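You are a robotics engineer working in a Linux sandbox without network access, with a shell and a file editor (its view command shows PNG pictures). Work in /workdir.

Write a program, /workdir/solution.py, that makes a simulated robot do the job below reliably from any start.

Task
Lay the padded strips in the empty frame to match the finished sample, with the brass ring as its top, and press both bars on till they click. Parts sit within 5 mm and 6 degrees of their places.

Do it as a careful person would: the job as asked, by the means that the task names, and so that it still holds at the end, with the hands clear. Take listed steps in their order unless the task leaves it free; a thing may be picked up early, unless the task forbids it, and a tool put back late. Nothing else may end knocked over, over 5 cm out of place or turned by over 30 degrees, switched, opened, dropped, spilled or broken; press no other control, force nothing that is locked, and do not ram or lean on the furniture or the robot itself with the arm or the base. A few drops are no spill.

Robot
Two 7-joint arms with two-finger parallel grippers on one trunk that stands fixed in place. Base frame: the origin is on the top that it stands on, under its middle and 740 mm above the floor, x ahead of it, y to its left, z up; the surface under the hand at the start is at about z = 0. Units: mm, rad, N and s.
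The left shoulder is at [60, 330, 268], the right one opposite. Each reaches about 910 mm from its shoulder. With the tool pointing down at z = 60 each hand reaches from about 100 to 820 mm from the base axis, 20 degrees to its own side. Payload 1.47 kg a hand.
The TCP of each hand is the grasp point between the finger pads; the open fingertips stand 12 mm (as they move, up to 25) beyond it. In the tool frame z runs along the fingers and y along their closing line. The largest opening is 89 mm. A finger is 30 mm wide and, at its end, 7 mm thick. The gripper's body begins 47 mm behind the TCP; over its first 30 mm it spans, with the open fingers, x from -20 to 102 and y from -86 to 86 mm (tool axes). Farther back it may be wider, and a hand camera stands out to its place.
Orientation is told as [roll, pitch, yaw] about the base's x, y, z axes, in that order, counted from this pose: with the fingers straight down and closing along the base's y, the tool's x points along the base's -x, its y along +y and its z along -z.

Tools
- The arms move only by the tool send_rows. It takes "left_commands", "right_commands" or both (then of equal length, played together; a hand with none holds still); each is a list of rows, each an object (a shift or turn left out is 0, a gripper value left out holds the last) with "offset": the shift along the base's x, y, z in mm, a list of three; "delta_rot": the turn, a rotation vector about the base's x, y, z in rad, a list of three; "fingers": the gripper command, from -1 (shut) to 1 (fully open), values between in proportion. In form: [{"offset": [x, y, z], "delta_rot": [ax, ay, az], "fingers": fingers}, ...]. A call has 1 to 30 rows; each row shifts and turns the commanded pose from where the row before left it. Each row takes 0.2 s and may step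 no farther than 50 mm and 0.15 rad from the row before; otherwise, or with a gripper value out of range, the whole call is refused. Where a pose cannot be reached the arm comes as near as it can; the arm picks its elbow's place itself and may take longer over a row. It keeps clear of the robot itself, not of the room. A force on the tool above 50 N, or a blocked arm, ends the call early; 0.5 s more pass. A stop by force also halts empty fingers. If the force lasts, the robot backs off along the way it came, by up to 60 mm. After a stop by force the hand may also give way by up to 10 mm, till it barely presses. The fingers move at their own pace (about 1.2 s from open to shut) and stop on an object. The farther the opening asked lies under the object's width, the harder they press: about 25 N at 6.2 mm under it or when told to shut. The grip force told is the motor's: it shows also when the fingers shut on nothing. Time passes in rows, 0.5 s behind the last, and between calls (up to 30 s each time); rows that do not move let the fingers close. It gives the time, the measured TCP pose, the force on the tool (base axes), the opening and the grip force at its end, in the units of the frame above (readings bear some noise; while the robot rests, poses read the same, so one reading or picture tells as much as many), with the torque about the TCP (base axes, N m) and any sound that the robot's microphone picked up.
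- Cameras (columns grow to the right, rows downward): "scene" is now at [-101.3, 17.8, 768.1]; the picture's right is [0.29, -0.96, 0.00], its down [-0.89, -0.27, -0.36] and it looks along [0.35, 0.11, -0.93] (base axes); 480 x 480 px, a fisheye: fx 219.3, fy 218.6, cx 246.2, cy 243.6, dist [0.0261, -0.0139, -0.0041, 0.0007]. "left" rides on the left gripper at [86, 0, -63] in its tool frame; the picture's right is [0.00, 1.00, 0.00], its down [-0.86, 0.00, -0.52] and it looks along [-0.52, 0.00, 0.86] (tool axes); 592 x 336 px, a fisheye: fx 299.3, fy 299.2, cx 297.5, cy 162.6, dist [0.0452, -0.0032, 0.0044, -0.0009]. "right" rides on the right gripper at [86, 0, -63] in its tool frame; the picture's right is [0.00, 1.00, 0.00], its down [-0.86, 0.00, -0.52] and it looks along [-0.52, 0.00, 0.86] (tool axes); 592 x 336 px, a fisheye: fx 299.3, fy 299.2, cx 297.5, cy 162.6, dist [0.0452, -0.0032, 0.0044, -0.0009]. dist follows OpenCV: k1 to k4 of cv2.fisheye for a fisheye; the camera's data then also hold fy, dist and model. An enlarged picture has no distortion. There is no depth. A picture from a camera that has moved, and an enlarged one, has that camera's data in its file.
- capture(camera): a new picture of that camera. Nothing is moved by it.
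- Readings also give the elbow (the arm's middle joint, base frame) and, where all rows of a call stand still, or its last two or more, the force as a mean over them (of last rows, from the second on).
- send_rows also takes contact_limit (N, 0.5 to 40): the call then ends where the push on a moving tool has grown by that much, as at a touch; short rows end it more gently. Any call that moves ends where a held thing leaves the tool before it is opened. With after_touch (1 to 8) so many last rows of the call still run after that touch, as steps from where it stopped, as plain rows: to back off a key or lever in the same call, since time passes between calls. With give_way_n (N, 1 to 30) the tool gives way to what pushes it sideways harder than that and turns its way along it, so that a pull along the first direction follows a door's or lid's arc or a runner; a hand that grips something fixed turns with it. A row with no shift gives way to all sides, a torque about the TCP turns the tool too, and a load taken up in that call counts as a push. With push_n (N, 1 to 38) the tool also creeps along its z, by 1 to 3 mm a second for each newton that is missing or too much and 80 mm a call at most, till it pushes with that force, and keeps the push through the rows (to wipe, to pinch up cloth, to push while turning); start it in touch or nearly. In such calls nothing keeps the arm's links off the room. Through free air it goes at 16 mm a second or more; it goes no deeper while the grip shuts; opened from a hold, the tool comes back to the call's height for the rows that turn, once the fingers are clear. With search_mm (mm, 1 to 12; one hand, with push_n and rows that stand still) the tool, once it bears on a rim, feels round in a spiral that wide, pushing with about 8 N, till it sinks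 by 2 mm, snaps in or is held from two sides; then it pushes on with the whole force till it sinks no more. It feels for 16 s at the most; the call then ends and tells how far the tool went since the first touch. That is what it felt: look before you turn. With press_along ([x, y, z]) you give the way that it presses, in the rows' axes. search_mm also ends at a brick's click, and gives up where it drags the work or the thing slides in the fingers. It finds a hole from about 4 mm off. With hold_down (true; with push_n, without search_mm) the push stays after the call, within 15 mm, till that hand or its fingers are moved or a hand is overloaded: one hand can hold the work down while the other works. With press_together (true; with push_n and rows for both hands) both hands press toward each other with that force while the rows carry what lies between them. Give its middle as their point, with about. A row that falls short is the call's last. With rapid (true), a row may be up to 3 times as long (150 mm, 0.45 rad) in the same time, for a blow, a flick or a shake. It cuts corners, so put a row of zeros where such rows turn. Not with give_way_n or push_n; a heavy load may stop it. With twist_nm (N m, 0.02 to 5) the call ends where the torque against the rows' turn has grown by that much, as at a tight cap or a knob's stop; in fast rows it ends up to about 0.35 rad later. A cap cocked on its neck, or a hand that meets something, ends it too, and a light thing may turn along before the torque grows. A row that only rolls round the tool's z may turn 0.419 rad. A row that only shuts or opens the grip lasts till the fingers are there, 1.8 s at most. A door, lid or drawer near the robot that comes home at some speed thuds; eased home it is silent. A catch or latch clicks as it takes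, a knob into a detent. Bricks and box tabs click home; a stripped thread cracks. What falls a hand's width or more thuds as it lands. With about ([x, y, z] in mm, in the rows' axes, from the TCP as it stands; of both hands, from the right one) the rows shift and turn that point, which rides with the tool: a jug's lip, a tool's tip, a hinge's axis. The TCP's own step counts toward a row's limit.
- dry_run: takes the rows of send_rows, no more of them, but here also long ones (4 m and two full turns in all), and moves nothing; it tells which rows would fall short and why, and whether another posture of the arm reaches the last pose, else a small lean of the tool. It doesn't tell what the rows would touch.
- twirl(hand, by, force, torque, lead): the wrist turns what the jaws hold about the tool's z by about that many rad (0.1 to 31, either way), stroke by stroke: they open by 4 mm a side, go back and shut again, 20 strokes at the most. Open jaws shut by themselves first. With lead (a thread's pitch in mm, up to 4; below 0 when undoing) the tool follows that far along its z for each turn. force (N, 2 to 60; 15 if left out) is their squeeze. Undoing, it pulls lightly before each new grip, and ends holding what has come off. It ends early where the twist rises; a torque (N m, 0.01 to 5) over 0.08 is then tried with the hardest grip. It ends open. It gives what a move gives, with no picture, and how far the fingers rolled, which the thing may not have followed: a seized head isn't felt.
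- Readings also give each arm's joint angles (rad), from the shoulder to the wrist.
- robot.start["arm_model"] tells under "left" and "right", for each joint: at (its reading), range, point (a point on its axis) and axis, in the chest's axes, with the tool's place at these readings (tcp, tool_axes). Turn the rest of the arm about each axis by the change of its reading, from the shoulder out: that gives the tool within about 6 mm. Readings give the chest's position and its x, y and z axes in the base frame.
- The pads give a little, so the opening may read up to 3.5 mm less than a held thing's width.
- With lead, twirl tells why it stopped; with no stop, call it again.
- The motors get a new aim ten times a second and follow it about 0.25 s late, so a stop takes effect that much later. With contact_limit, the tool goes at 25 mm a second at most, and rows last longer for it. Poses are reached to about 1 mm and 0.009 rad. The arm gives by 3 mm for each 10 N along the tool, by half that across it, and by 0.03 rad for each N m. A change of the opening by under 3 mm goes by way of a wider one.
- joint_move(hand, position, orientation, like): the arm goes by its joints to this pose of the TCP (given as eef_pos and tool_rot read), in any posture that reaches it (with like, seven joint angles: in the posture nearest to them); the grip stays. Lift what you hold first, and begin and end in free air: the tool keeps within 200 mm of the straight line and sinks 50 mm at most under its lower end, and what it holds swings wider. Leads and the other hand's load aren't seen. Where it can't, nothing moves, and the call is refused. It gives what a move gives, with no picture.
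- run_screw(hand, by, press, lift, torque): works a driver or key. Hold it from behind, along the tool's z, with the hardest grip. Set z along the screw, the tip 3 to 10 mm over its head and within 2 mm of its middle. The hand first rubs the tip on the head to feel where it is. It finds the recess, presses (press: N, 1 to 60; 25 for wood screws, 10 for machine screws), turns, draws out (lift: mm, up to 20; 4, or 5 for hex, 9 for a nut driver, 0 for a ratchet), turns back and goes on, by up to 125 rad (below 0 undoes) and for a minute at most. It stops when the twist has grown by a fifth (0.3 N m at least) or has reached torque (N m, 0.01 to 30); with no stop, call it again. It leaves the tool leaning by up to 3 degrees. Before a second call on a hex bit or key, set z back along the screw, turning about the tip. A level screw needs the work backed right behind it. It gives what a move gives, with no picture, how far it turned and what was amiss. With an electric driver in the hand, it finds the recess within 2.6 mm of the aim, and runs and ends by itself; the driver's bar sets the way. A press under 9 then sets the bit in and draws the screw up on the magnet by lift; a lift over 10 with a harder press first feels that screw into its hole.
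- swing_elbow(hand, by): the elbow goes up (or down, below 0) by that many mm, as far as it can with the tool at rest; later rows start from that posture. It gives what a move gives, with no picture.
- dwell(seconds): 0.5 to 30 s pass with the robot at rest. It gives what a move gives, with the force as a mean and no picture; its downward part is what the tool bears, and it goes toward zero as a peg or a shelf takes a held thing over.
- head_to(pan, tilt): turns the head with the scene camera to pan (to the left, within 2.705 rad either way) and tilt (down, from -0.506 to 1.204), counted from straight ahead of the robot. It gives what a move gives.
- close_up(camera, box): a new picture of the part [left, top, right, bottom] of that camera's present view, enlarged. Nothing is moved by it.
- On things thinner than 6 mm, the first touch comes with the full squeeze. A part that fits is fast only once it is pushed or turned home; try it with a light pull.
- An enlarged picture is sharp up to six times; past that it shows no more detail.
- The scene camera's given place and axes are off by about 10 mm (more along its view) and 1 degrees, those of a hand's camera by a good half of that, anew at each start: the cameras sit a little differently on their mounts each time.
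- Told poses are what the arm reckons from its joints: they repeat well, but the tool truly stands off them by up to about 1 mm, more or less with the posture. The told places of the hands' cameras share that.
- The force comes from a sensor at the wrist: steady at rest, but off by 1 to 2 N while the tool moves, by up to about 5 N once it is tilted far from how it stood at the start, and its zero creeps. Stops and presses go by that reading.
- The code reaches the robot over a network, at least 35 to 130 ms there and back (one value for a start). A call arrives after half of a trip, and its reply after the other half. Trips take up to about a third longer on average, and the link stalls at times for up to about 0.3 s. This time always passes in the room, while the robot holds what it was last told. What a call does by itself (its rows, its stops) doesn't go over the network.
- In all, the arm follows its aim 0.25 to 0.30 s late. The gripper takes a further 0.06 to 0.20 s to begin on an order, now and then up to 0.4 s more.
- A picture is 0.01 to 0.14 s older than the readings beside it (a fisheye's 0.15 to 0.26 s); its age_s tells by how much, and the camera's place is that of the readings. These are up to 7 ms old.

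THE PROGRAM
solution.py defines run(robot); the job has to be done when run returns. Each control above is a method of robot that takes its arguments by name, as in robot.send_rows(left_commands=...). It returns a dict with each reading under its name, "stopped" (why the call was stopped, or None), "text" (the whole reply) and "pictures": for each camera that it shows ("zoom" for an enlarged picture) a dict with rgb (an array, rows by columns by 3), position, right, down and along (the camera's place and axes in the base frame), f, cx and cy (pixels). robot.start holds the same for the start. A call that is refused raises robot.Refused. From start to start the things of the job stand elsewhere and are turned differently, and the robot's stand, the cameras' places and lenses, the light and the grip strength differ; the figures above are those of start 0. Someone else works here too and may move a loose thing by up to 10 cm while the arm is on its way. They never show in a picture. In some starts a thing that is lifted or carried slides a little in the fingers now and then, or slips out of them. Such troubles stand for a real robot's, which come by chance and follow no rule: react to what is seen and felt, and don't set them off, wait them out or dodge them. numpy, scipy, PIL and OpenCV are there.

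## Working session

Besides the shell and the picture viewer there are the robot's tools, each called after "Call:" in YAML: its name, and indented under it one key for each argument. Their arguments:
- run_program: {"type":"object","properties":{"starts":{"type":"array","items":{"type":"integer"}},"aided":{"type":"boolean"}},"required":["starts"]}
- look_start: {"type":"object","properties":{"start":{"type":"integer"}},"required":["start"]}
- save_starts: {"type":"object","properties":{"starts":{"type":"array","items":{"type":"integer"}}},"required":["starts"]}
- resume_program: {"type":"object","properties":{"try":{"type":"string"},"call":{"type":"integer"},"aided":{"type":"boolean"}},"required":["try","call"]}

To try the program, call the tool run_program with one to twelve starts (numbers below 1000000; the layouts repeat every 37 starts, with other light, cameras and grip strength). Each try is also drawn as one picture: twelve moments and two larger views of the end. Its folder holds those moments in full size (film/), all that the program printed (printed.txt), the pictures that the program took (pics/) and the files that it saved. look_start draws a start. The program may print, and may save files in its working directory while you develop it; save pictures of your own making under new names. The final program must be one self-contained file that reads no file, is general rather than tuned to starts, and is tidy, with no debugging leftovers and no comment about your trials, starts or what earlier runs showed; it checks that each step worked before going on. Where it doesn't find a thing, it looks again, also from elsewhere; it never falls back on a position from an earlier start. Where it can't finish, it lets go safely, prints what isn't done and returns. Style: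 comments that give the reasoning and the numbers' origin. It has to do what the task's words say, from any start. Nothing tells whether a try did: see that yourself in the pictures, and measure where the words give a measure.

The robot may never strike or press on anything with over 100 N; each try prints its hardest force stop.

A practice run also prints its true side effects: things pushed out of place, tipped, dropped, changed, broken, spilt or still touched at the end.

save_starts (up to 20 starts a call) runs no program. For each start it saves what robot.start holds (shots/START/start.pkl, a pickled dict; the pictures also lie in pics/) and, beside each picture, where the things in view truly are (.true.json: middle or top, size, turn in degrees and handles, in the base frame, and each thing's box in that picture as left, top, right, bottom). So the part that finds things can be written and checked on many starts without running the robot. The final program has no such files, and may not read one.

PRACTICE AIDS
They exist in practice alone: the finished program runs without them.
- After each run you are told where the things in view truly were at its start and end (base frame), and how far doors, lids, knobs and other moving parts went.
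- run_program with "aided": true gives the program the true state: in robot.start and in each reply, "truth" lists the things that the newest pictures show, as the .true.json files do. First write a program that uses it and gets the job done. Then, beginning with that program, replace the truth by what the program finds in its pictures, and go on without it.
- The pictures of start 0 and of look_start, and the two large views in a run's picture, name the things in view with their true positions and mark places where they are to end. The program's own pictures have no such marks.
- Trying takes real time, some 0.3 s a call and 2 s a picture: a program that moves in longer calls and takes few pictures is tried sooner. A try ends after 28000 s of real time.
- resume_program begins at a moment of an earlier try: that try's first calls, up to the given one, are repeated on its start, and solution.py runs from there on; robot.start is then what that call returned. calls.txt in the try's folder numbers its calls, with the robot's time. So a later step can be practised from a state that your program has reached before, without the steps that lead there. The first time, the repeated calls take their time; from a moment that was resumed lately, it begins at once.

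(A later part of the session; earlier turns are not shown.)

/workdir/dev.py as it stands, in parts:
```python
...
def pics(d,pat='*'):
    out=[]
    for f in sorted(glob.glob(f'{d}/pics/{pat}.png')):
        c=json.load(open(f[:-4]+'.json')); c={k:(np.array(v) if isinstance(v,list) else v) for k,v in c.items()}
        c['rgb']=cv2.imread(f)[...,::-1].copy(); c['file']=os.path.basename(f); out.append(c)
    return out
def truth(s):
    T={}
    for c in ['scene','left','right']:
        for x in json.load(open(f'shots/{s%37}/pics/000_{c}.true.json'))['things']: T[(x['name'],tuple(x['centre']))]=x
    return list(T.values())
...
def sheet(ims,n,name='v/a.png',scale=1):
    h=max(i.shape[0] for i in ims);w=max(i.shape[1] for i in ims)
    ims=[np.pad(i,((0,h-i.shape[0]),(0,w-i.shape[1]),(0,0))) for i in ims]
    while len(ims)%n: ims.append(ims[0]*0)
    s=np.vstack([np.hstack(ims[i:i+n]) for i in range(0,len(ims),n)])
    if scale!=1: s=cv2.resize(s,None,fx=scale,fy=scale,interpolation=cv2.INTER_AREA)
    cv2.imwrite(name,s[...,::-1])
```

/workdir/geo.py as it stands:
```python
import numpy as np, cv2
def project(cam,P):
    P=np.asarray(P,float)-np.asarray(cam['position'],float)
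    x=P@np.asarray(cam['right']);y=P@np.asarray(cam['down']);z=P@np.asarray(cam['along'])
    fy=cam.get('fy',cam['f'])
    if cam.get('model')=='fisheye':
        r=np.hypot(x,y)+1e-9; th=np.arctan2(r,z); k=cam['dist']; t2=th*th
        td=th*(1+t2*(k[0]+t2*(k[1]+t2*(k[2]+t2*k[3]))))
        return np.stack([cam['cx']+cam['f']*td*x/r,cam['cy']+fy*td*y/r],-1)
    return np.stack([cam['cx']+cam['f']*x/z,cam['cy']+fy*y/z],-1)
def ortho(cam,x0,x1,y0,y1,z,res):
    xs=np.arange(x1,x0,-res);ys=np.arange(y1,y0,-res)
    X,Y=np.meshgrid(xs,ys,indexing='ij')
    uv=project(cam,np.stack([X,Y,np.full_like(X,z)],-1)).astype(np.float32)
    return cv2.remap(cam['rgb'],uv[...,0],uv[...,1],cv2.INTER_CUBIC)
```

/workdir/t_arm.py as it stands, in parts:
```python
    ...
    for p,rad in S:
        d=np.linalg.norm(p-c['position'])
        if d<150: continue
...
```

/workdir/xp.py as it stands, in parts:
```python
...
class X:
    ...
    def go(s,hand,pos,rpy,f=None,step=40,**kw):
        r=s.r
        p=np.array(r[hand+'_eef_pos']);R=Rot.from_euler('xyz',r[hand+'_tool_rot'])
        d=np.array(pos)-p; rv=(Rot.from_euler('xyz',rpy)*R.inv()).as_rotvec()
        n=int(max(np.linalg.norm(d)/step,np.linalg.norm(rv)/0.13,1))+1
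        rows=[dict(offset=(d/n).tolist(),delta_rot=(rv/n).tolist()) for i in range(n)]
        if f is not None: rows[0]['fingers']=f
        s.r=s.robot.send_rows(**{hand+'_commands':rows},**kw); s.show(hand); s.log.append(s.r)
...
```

View /workdir/v/a.png

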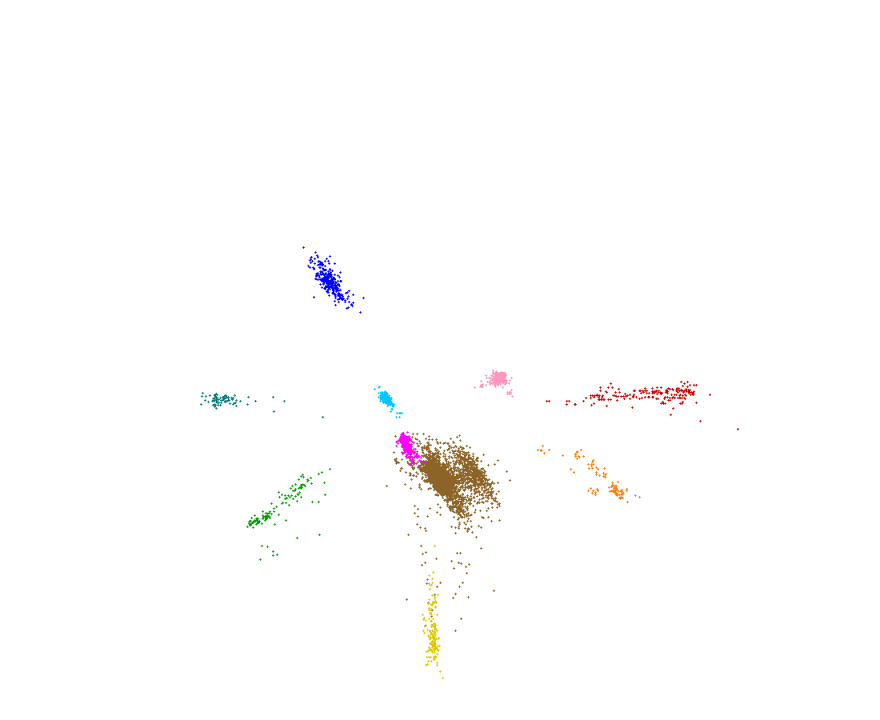

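```bash
cd /workdir; cat > t_col2.py <<'E'
from dev import *
from geo import *
import collections
D=collections.defaultdict(list)
def feat(rgb):
    l=np.log(rgb.astype(np.float32)+6); return np.stack([l[...,0]-l[...,1],l[...,2]-l[...,1],l[...,1]],-1)
for s in range(12):
    fr=[t for t in truth(s) if 'frame' in t['name']][0]
    a=np.radians(fr['yaw']); R=np.array([[np.cos(a),-np.sin(a),0],[np.sin(a),np.cos(a),0],[0,0,1]]); c=np.array(fr['centre'])*[1,1,0]-R@[0,15.5,0]
    ws=[]
    for p in pics(f'runs/011_start{s}')[3:]:
        F=feat(cv2.GaussianBlur(p['rgb'],(0,0),0.7)); H,Wd=F.shape[:2]
        hand='left' in p['file'] or 'right' in p['file']
        def samp(P):
            uv=project(p,P).reshape(-1,2).round().astype(int); ok=(uv>=0).all(1)&(uv[:,0]<Wd)&(uv[:,1]<(200 if hand else H)); return F[uv[ok,1],uv[ok,0]]
        X,Y=np.meshgrid(np.arange(0,700,10.),np.arange(-550,550,10.)+c[1])
        f=samp(np.stack([X,Y,0*X],-1)); m=(f[:,1]<-0.2)&(f[:,1]>-0.8)&(f[:,0]>0.03)&(f[:,0]<0.45)&(f[:,2]>4.4)
        w=np.median(f[m],0); ws.append(w)
        if not hand: continue
        t=np.arange(-70,70,10.)
        for sg in(-1,1):
            D['brown']+=list(samp(np.stack([t,0*t+104*sg,0*t+14],-1)@R.T+c)-w)+list(samp(np.stack([0*t+104*sg,t,0*t+14],-1)@R.T+c)-w)
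            D['tray']+=list(samp(np.stack([0*t+230*sg,t,0*t+8],-1)@R.T+c)-w)
        D['felt']+=list(samp(np.stack([t,t,0*t+6],-1)@R.T+c)-w)
        th=np.linspace(0,3.14,6)
        D['brass']+=list(samp(np.stack([13.5*np.cos(th),126+13.5*np.sin(th),0*th+8],-1)@R.T+c)-w)
    if s<5: print(s,np.round(ws,2).tolist())
for k,v in D.items():
    v=np.array(v); print(k,len(v),np.percentile(v,[10,25,50,75,90],axis=0).T.round(2).tolist())
E
python3 t_col2.py
```

```text
0 [[0.18000000715255737, -0.3199999928474426, 4.800000190734863], [0.17000000178813934, -0.3100000023841858, 4.900000095367432], [0.18000000715255737, -0.33000001311302185, 4.840000152587891], [0.18000000715255737, -0.33000001311302185, 4.849999904632568], [0.18000000715255737, -0.3199999928474426, 4.829999923706055], [0.2199999988079071, -0.33000001311302185, 4.880000114440918], [0.23000000417232513, -0.3499999940395355, 4.940000057220459], [0.20999999344348907, -0.3100000023841858, 5.119999885559082], [0.2199999988079071, -0.3499999940395355, 4.940000057220459], [0.2199999988079071, -0.33000001311302185, 5.190000057220459]]
1 [[0.12999999523162842, -0.23999999463558197, 5.059999942779541], [0.14000000059604645, -0.23999999463558197, 5.090000152587891], [0.14000000059604645, -0.25, 5.050000190734863], [0.14000000059604645, -0.25, 4.880000114440918], [0.14000000059604645, -0.25, 5.019999980926514], [0.18000000715255737, -0.28999999165534973, 4.869999885559082], [0.1899999976158142, -0.2800000011920929, 4.880000114440918], [0.18000000715255737, -0.27000001072883606, 4.920000076293945], [0.20000000298023224, -0.30000001192092896, 4.699999809265137], [0.18000000715255737, -0.27000001072883606, 4.980000019073486]]
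2 [[0.23000000417232513, -0.33000001311302185, 5.039999961853027], [0.2199999988079071, -0.3199999928474426, 5.059999942779541], [0.23000000417232513, -0.33000001311302185, 5.050000190734863], [0.23999999463558197, -0.3400000035762787, 4.820000171661377], [0.23999999463558197, -0.3499999940395355, 5.010000228881836], [0.20999999344348907, -0.30000001192092896, 5.0], [0.23000000417232513, -0.3100000023841858, 4.960000038146973], [0.23000000417232513, -0.3100000023841858, 4.860000133514404], [0.2199999988079071, -0.3100000023841858, 5.150000095367432], [0.23000000417232513, -0.33000001311302185, 4.739999771118164]]
3 [[0.15000000596046448, -0.25999999046325684, 4.829999923706055], [0.14000000059604645, -0.25, 4.940000057220459], [0.15000000596046448, -0.25999999046325684, 4.869999885559082], [0.15000000596046448, -0.27000001072883606, 4.840000152587891], [0.15000000596046448, -0.25, 4.960000038146973], [0.18000000715255737, -0.27000001072883606, 4.809999942779541], [0.18000000715255737, -0.27000001072883606, 4.880000114440918], [0.17000000178813934, -0.25, 5.119999885559082], [0.20000000298023224, -0.30000001192092896, 4.800000190734863], [0.17000000178813934, -0.25999999046325684, 5.119999885559082]]
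4 [[0.1899999976158142, -0.2800000011920929, 4.909999847412109], [0.1899999976158142, -0.2800000011920929, 4.940000057220459], [0.20000000298023224, -0.28999999165534973, 4.880000114440918], [0.1899999976158142, -0.28999999165534973, 4.96999979019165], [0.20999999344348907, -0.28999999165534973, 4.739999771118164], [0.18000000715255737, -0.28999999165534973, 4.909999847412109], [0.18000000715255737, -0.28999999165534973, 4.909999847412109], [0.18000000715255737, -0.2800000011920929, 5.039999961853027], [0.20000000298023224, -0.3100000023841858, 4.900000095367432], [0.17000000178813934, -0.27000001072883606, 5.110000133514404]]
brown 2176 [[-0.0, 0.04, 0.08, 0.12, 0.15], [-0.01, 0.02, 0.07, 0.12, 0.16], [-0.73, -0.62, -0.49, -0.35, -0.19]]
tray 510 [[-0.24, -0.23, -0.22, -0.2, -0.18], [0.26, 0.28, 0.3, 0.31, 0.32], [-0.72, -0.53, -0.34, -0.17, -0.02]]
felt 813 [[-0.17, -0.16, -0.15, -0.14, -0.14], [0.2, 0.21, 0.22, 0.23, 0.24], [-0.12, -0.05, 0.02, 0.1, 0.18]]
brass 227 [[0.02, 0.04, 0.07, 0.09, 0.12], [-0.78, -0.76, -0.64, -0.32, -0.08], [-0.62, -0.36, -0.16, -0.07, 0.03]]
```

```bash
mkdir -p /workdir/src; cd /workdir; cat > src/a_base.py <<'E'
"""Lays a log-cabin patchwork of padded strips in a frame and presses its two bars on.

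Units are mm, rad, N and s; places are in the robot's base frame unless a name says otherwise.

The frame has about a millimetre of play, while the arm stops up to a millimetre off its aim.
So no strip is aimed straight into its slot: each is held by its top edge, lowered a little
off its place, slid against what already lies there, and only then let go.
"""
import itertools
from dataclasses import dataclass

import cv2
import numpy as np
from scipy.optimize import least_squares
from scipy.spatial.transform import Rotation

X, Y, Z = np.eye(3)
HANDS = ("left", "right")

# The tool's axes with the fingers straight down and no turn, as the task defines them.
DOWN = np.diag([-1.0, 1.0, -1.0])


class Trouble(Exception):
    """A step didn't work; the caller looks again and tries another way."""


# ---------------------------------------------------------------------------- geometry

def turn(axis, angle):
    """The rotation matrix about a unit axis."""
    return cv2.Rodrigues(np.asarray(axis, float) * angle)[0]


def rotvec(R):
    return Rotation.from_matrix(R).as_rotvec()


def unit(v):
    return v / np.linalg.norm(v, axis=-1, keepdims=True)


def wrap(angle):
    return (angle + np.pi) % (2 * np.pi) - np.pi


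class Pose:
    """A place p and axes R (as columns)."""

    def __init__(self, p=(0, 0, 0), R=None):
        self.p = np.array(p, float)
        self.R = np.eye(3) if R is None else np.array(R, float)

    @staticmethod
    def flat(x, y, z, yaw):
        return Pose((x, y, z), turn(Z, yaw))

    def __matmul__(self, other):
        return Pose(self(other.p), self.R @ other.R)

    def __call__(self, points):
        return np.asarray(points, float) @ self.R.T + self.p

    def inv(self):
        return Pose(-self.R.T @ self.p, self.R.T)

    def shifted(self, by):
        return Pose(self.p + by, self.R)

    def nudged(self, six):
        """Shifted along and turned about its own axes."""
        return self @ Pose(six[:3], turn(six[3:], 1.0))

    @property
    def yaw(self):
        return np.arctan2(self.R[1, 0], self.R[0, 0])


def box_corners(low, high):
    return np.array(list(itertools.product(*zip(low, high))), float)


def box_distance(points, low, high):
    """Signed distance of points from a box that lies along their axes."""
    d = np.maximum(np.subtract(low, points), np.subtract(points, high))
    return np.linalg.norm(np.maximum(d, 0), axis=-1) + np.minimum(d.max(-1), 0)

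E
cat > t_frame.py <<'E'
exec(open('src/a_base.py').read())
from dev import *
import sys
class View:
    def __init__(s,pic,mount=None):
        s.rgb=pic['rgb'].astype(np.float32); s.pic=pic
        U,_,Vt=np.linalg.svd(np.stack([pic['right'],pic['down'],pic['along']],1))
        s.told=Pose(pic['position'],U@Vt); s.pose=s.told if mount is None else s.told.nudged(mount)
        s.f=np.array([pic['f'],pic.get('fy',pic['f'])]); s.c=np.array([pic['cx'],pic['cy']]); s.dist=pic.get('dist')
        l=np.log(cv2.GaussianBlur(s.rgb,(0,0),0.8)+6); F=np.stack([l[...,0]-l[...,1],l[...,2]-l[...,1],l[...,1]],-1)
        f=F[::3,::3].reshape(-1,3); m=(f[:,1]<-0.2)&(f[:,1]>-0.5)&(f[:,0]>0.08)&(f[:,0]<0.35)&(f[:,2]>4.5)&(np.abs(f[:,0]+0.65*f[:,1])<0.06)
        s.F=F-np.median(f[m],0)
    def project(s,P,pose=None):
        pose=pose or s.pose
        q=(P-pose.p)@pose.R
        if s.dist is None: return s.c+s.f*q[...,:2]/q[...,2:]
        r=np.hypot(q[...,0],q[...,1])+1e-9; th=np.arctan2(r,q[...,2]); t2=th*th;k=s.dist
        return s.c+s.f*q[...,:2]*(th*(1+t2*(k[0]+t2*(k[1]+t2*(k[2]+t2*k[3]))))/r)[...,None]
def samp(img,uv):
    uv=uv.astype(np.float32); return cv2.remap(img,uv[...,0],uv[...,1],cv2.INTER_LINEAR,borderMode=cv2.BORDER_REPLICATE)
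def edges(v,like,uv,n,reach):
    t=np.arange(-reach-5,reach+5.01,0.5); tan=n[:,::-1]*[1,-1]
    at=uv[:,None]+t[None,:,None]*n[:,None]
    L=np.mean([samp(like,at+k*tan[:,None]) for k in(-2,0,2)],0); C=np.mean([samp(v.rgb,at+k*tan[:,None]) for k in(-2,-1,0,1,2)],0)
    w=8; cs=np.cumsum(np.pad(L,((0,0),(1,0))),1); i=np.arange(10,len(t)-10)
    step=((cs[:,i]-cs[:,i-w])-(cs[:,i+1+w]-cs[:,i+1]))/w
    best=(step*(1-0.3*(t[i]/reach)**2)).argmax(1); rows=np.arange(len(uv)); good=step[rows,best]; j=i[best]
    win=C[rows[:,None],j[:,None]+np.arange(-6,7)]
    g=np.linalg.norm(win[:,2:]-win[:,:-2],axis=-1); g=np.maximum(g-0.5*g.max(1,keepdims=True),0)+1e-6
    off=(g*np.arange(-5,6)).sum(1)/g.sum(1)*0.5
    return t[j]+off,good
def brown(v):
    h=v.F[...,0]+0.65*v.F[...,1]
    return (1/(1+np.exp(-np.clip((h-0.06)/0.018-(v.F[...,2]+0.25)*3,-30,30)))*(h<0.33)).astype(np.float32)
def model(eye,g):
    zt,zf,hi,ho=g; P=[];N=[];K=[];S=[]
    for k in range(4):
        R=turn(Z,k*np.pi/2); e=R.T@eye
        t=np.arange(-88,88.1,4.)
        if k%2==1: t=t[(np.abs(np.abs(t)-82)>7)&(np.abs(t)>19)]
        def add(x,z,sg,kind):
            P.append(np.stack([0*t+x,t,0*t+z],-1)@R.T); N.append(np.tile(R@X*sg,(len(t),1))); K.append(0*t+kind);S.append(0*t+k)
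        if e[0]<ho: add(ho,zt,1,0)
        if e[0]<hi: add(hi,zf,-1,1)
        else: add(hi,zt,-1,2)
    return np.vstack(P),np.vstack(N),np.concatenate(K),np.concatenate(S)
def collect(v,fr,g,reach):
    P,N,K,S=model(fr.inv()(v.pose.p),g)
    W=fr(P); uv=v.project(W); tan=unit(v.project(fr(P+np.cross(Z,N)))-uv); n=tan[:,::-1]*[1,-1]; n*=np.sign(((v.project(fr(P+N))-uv)*n).sum(1))[:,None]
    H,Wd=v.rgb.shape[:2]; ok=(uv>4).all(1)&(uv[:,0]<Wd-4)&(uv[:,1]<H-4)&((uv[:,1]<205)|(np.abs(uv[:,0]-296)<85))
    d,good=edges(v,v.like,uv[ok],n[ok],reach); m=good>0.35
    return dict(P=P[ok][m],N=N[ok][m],K=K[ok][m],S=S[ok][m],n=n[ok][m],uv=(uv[ok]+d[:,None]*n[ok])[m])
G=[14,6,96.5,112.5]
res=[];ims=[]
for s in range(12):
    t=[t for t in truth(s) if 'frame' in t['name']][0]; a=np.radians(t['yaw']); c=np.array(t['centre'])-turn(Z,a)@[0,15.5,0]
    V=[View(p) for p in pics(f'runs/011_start{s}')[-5:]]
    for v in V: v.like=brown(v)
    x=np.r_[np.zeros(6),c[0],c[1],a,6,96.5,112.5]
    for reach in(14,10,6,3,2):
        fr=Pose.flat(x[6],x[7],0,x[8]); g=[14,x[9],x[10],x[11]]
        for v in V: v.pose=v.told.nudged(x[:6])
        M=[collect(v,fr,g,reach) for v in V]
        def f(y):
            fr=Pose.flat(y[6],y[7],0,y[8]); out=[]
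            for v,m in zip(V,M):
                P=m['P']+m['N']*np.where(m['K']==0,y[11]-g[3],g[2]-y[10])[:,None]+Z*((m['K']==1)*(y[9]-g[1]))[:,None]
                out.append(((v.project(fr(P),v.told.nudged(y[:6]))-m['uv'])*m['n']).sum(1))
            return np.r_[np.concatenate(out),y[:3]/6*0.3,y[3:6]/0.01*0.3,(y[9:]-G[1:])*(10 if reach>5 else 0.01)]
        r=least_squares(f,x,loss='soft_l1' if reach>3 else 'cauchy',f_scale=0.4,x_scale=[1,1,1,.003,.003,.003,1,1,.01,1,1,1]); x=r.x
    print(s,np.round(x[:3],1),np.round(x[3:6],4),np.round(x[6:8]-c[:2],1),np.round(np.degrees(x[8]-a),1),np.round(x[9:],2),len(r.fun),np.round(np.percentile(np.abs(r.fun),[50,90]),2))
    if s in(1,2):
        for v,m in list(zip(V,M))[:4]:
            im=v.rgb.astype(np.uint8).copy()
            for u in m['uv']: cv2.circle(im,(int(round(u[0])),int(round(u[1]))),1,(0,255,0),-1)
            ims.append(im)
sheet(ims,2)
E
python3 t_frame.py
```

```text
0 [-1.5  4.3  8.9] [ 0.0036  0.0012 -0.0026] [1.3 0.1] 0.2 [  7.41  97.18 112.55] 1111 [0.19 0.72]
1 [ 0.3  4.  -6.3] [-0.0092  0.0126 -0.0237] [ 0.5 -0.2] 1.0 [  7.89  96.71 112.09] 1167 [0.23 0.88]
2 [-5.3  0.8  2.1] [-0.0039 -0.0036  0.0024] [0.  0.8] -0.1 [  7.45  96.98 112.29] 1106 [0.16 0.96]
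3 [ 1.4 -2.1 -0.7] [-0.0082 -0.0026 -0.0042] [-0.2  0.6] 0.5 [  7.53  96.64 111.81] 1173 [0.18 0.91]
4 [ -5.2   5.2 -11.5] [0.0089 0.0017 0.0008] [-0.7 -0.1] 0.3 [  7.79  96.38 111.39] 1205 [0.27 0.88]
5 [-2.9  1.6 -7.6] [-0.0051  0.0091 -0.0044] [-0.3 -0.7] 0.3 [  9.22  96.27 112.6 ] 1184 [0.21 1.12]
6 [-4.4 -0.8  4.1] [ 0.0009  0.0046 -0.0151] [0.3 0.1] 0.6 [  8.18  96.75 112.5 ] 1133 [0.19 0.81]
7 [-2.5  4.4  3.1] [-0.0006  0.0086 -0.0082] [-0.5 -0.7] 0.3 [  7.3   96.66 111.59] 1132 [0.2  0.84]
8 [2.  4.8 3.4] [-0.0019  0.0012 -0.0134] [-0.4  0.4] 0.2 [  8.19  96.76 112.5 ] 1106 [0.21 0.68]
9 [ 1.5  8.3 -6.2] [ 0.0028  0.0033 -0.0085] [-0.2 -0. ] 0.3 [  8.63  96.46 112.44] 1166 [0.17 0.81]
10 [-1.1  4.4 -4.5] [-0.0012 -0.0061 -0.0031] [-0.6 -0.2] -0.0 [  6.77  97.23 112.08] 1150 [0.24 0.98]
11 [-5.3  2.6 -7.1] [-0.0037  0.0073 -0.0012] [ 0.3 -0.1] 0.1 [  8.6   96.65 112.58] 1185 [0.23 0.87]
```

View /workdir/v/a.png

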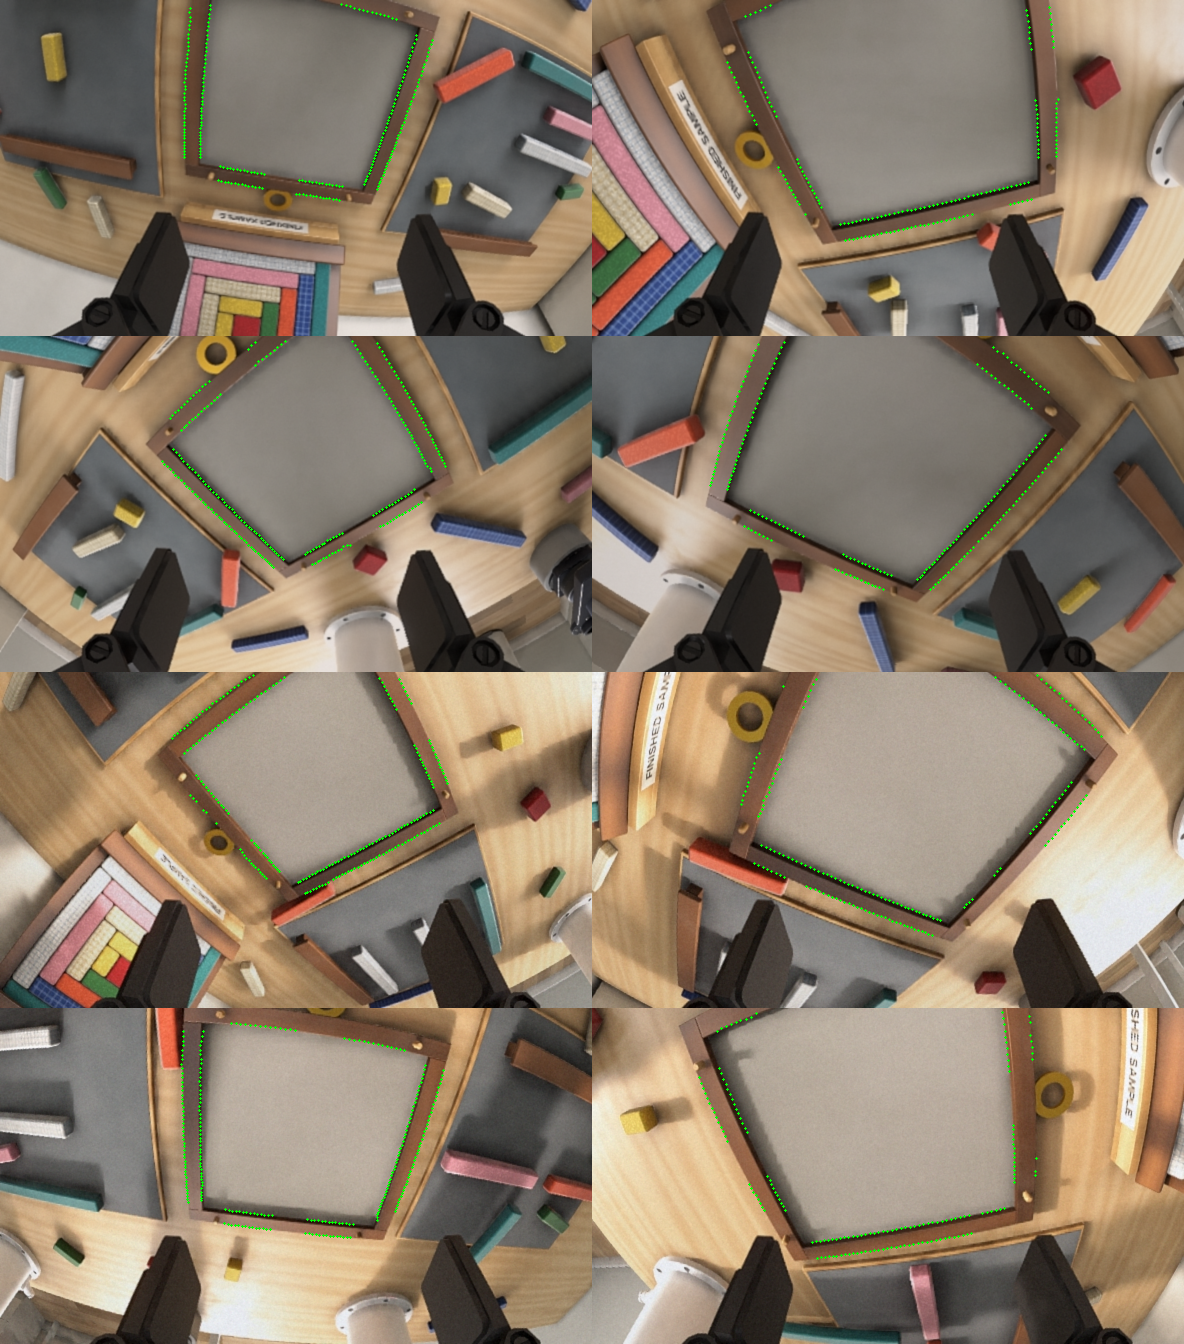

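```bash
cd /workdir; ls; ls runs; cat src/a_base.py; cat xp.py
```

```text
dev.py
geo.py
pics
runs
shots
solution.py
src
start0
t_arm.py
t_col.py
t_col2.py
t_frame.py
v
xp.py
002_start1
004_start0
005_start4
006_start0
007_start0
008_start0
009_start0
010_start16
011_start0
011_start1
011_start10
011_start11
011_start2
011_start3
011_start4
011_start5
011_start6
011_start7
011_start8
011_start9
"""Lays a log-cabin patchwork of padded strips in a frame and presses its two bars on.

Units are mm, rad, N and s; places are in the robot's base frame unless a name says otherwise.

The frame has about a millimetre of play, while the arm stops up to a millimetre off its aim.
So no strip is aimed straight into its slot: each is held by its top edge, lowered a little
off its place, slid against what already lies there, and only then let go.
"""
import itertools
from dataclasses import dataclass

import cv2
import numpy as np
from scipy.optimize import least_squares
from scipy.spatial.transform import Rotation

X, Y, Z = np.eye(3)
HANDS = ("left", "right")

# The tool's axes with the fingers straight down and no turn, as the task defines them.
DOWN = np.diag([-1.0, 1.0, -1.0])


class Trouble(Exception):
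    """A step didn't work; the caller looks again and tries another way."""


# ---------------------------------------------------------------------------- geometry

def turn(axis, angle):
    """The rotation matrix about a unit axis."""
    return cv2.Rodrigues(np.asarray(axis, float) * angle)[0]


def rotvec(R):
    return Rotation.from_matrix(R).as_rotvec()


def unit(v):
    return v / np.linalg.norm(v, axis=-1, keepdims=True)


def wrap(angle):
    return (angle + np.pi) % (2 * np.pi) - np.pi


class Pose:
    """A place p and axes R (as columns)."""

    def __init__(self, p=(0, 0, 0), R=None):
        self.p = np.array(p, float)
        self.R = np.eye(3) if R is None else np.array(R, float)

    @staticmethod
    def flat(x, y, z, yaw):
        return Pose((x, y, z), turn(Z, yaw))

    def __matmul__(self, other):
        return Pose(self(other.p), self.R @ other.R)

    def __call__(self, points):
        return np.asarray(points, float) @ self.R.T + self.p

    def inv(self):
        return Pose(-self.R.T @ self.p, self.R.T)

    def shifted(self, by):
        return Pose(self.p + by, self.R)

    def nudged(self, six):
        """Shifted along and turned about its own axes."""
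        return self @ Pose(six[:3], turn(six[3:], 1.0))

    @property
    def yaw(self):
        return np.arctan2(self.R[1, 0], self.R[0, 0])


def box_corners(low, high):
    return np.array(list(itertools.product(*zip(low, high))), float)


def box_distance(points, low, high):
    """Signed distance of points from a box that lies along their axes."""
    d = np.maximum(np.subtract(low, points), np.subtract(points, high))
    return np.linalg.norm(np.maximum(d, 0), axis=-1) + np.minimum(d.max(-1), 0)

import numpy as np, pickle, time
from scipy.spatial.transform import Rotation as Rot
class X:
    def __init__(s,robot): s.robot=robot; s.r=robot.start; s.log=[]
    def show(s,hand,tag=''):
        r=s.r
        extra=[l for l in r['text'].split('\n') if not (l.startswith(('left_','right_','chest','head','time')) or 'joints allow' in l)]
        print(tag,r.get('time'),hand,r[hand+'_eef_pos'],r[hand+'_tool_rot'],'F',r[hand+'_ft_force'],'w',r[hand+'_gripper_width'],r[hand+'_grip_force'],'q',r[hand+'_joint angles'],extra,r['stopped'])
    def go(s,hand,pos,rpy,f=None,step=40,**kw):
        r=s.r
        p=np.array(r[hand+'_eef_pos']);R=Rot.from_euler('xyz',r[hand+'_tool_rot'])
        d=np.array(pos)-p; rv=(Rot.from_euler('xyz',rpy)*R.inv()).as_rotvec()
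        n=int(max(np.linalg.norm(d)/step,np.linalg.norm(rv)/0.13,1))+1
        rows=[dict(offset=(d/n).tolist(),delta_rot=(rv/n).tolist()) for i in range(n)]
        if f is not None: rows[0]['fingers']=f
        s.r=s.robot.send_rows(**{hand+'_commands':rows},**kw); s.show(hand); s.log.append(s.r)
    def grip(s,hand,f):
        s.r=s.robot.send_rows(**{hand+'_commands':[dict(fingers=f)]}); s.show(hand,'grip'); s.log.append(s.r)
    def cap(s,h,box=None):
        r=s.robot.capture(camera=h) if box is None else s.robot.close_up(camera=h,box=box)
        s.log.append(r)
    def save(s): pickle.dump(s.log,open('log.pkl','wb'))

DOWN=np.diag([-1.,1.,-1.])
def rotm(axis,a):
    x,y,z=axis; K=np.array([[0,-z,y],[z,0,-x],[-y,x,0]])
    return np.eye(3)+np.sin(a)*K+(1-np.cos(a))*K@K
class Kin:
    def __init__(s,start,hand):
        m=start['arm_model'][hand]; c=np.array(start['chest position'])
        s.q0=np.array(m['at']); s.lim=np.array(m['range'])
        s.pt=np.array(m['point'])+c; s.ax=np.array(m['axis']); s.ax/=np.linalg.norm(s.ax,axis=1)[:,None]
        s.tcp=np.array(m['tcp'])+c; s.R=np.array(m['tool_axes']).T; s.sg=np.sign(s.ax[0][2])
    def fk(s,q):
        R=np.eye(3);t=np.zeros(3);P=[];A=[]
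        for i in range(7):
            P.append(R@s.pt[i]+t);A.append(R@s.ax[i])
            Ri=rotm(s.ax[i],q[i]-s.q0[i]); t=t+R@(s.pt[i]-Ri@s.pt[i]); R=R@Ri
        return R@s.tcp+t,R@s.R,np.array(P),np.array(A)
    def ik(s,pos,rpy):
        Rt=Rot.from_euler('xyz',rpy).as_matrix()@DOWN
        w=np.array(pos)-Rt[:,2]*150
        az=np.arctan2(w[1]-s.pt[0][1],w[0]-s.pt[0][0])
        psi=(rpy[2]-az)%(2*np.pi)
        q=np.array([s.sg*az,0.2,0,1.9,0,1.0,s.sg*(np.pi-psi)])
        for it in range(60):
            p,R,P,A=s.fk(q)
            e=np.r_[(pos-p)/300,Rot.from_matrix(Rt@R.T).as_rotvec()]
            if np.abs(e).max()<1e-4: return q
            J=np.vstack([np.cross(A,p-P).T/300,A.T]); J[:,2]=0
            d=J.T@np.linalg.solve(J@J.T+1e-3*np.eye(6),e); q=q+d*min(1,0.4/np.abs(d).max())
        return None
def jm(x,hand,pos,rpy):
    q=Kin(x.robot.start,hand).ik(np.array(pos,float),rpy)
    t=time.time()
    try: x.r=x.robot.joint_move(hand=hand,position=list(map(float,pos)),orientation=list(map(float,rpy)),like=q.tolist())
    except x.robot.Refused as e: print('REFUSED',pos,rpy,q,e); return
    x.log.append(x.r)
    x.show(hand,'jm %s %.1fs'%(np.round(q,2),time.time()-t))
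def jq(x,hand,q):
    k=Kin(x.robot.start,hand); q=np.array(q,float)
    p,R,_,_=k.fk(q); rpy=Rot.from_matrix(R@DOWN).as_euler('xyz')
    t=time.time()
    try: x.r=x.robot.joint_move(hand=hand,position=p.tolist(),orientation=rpy.tolist(),like=q.tolist())
    except x.robot.Refused as e: print('REFUSED',p,rpy,q,e); return
    x.log.append(x.r)
    x.show(hand,'jq %s %.1fs'%(np.round(q,2),time.time()-t))
```

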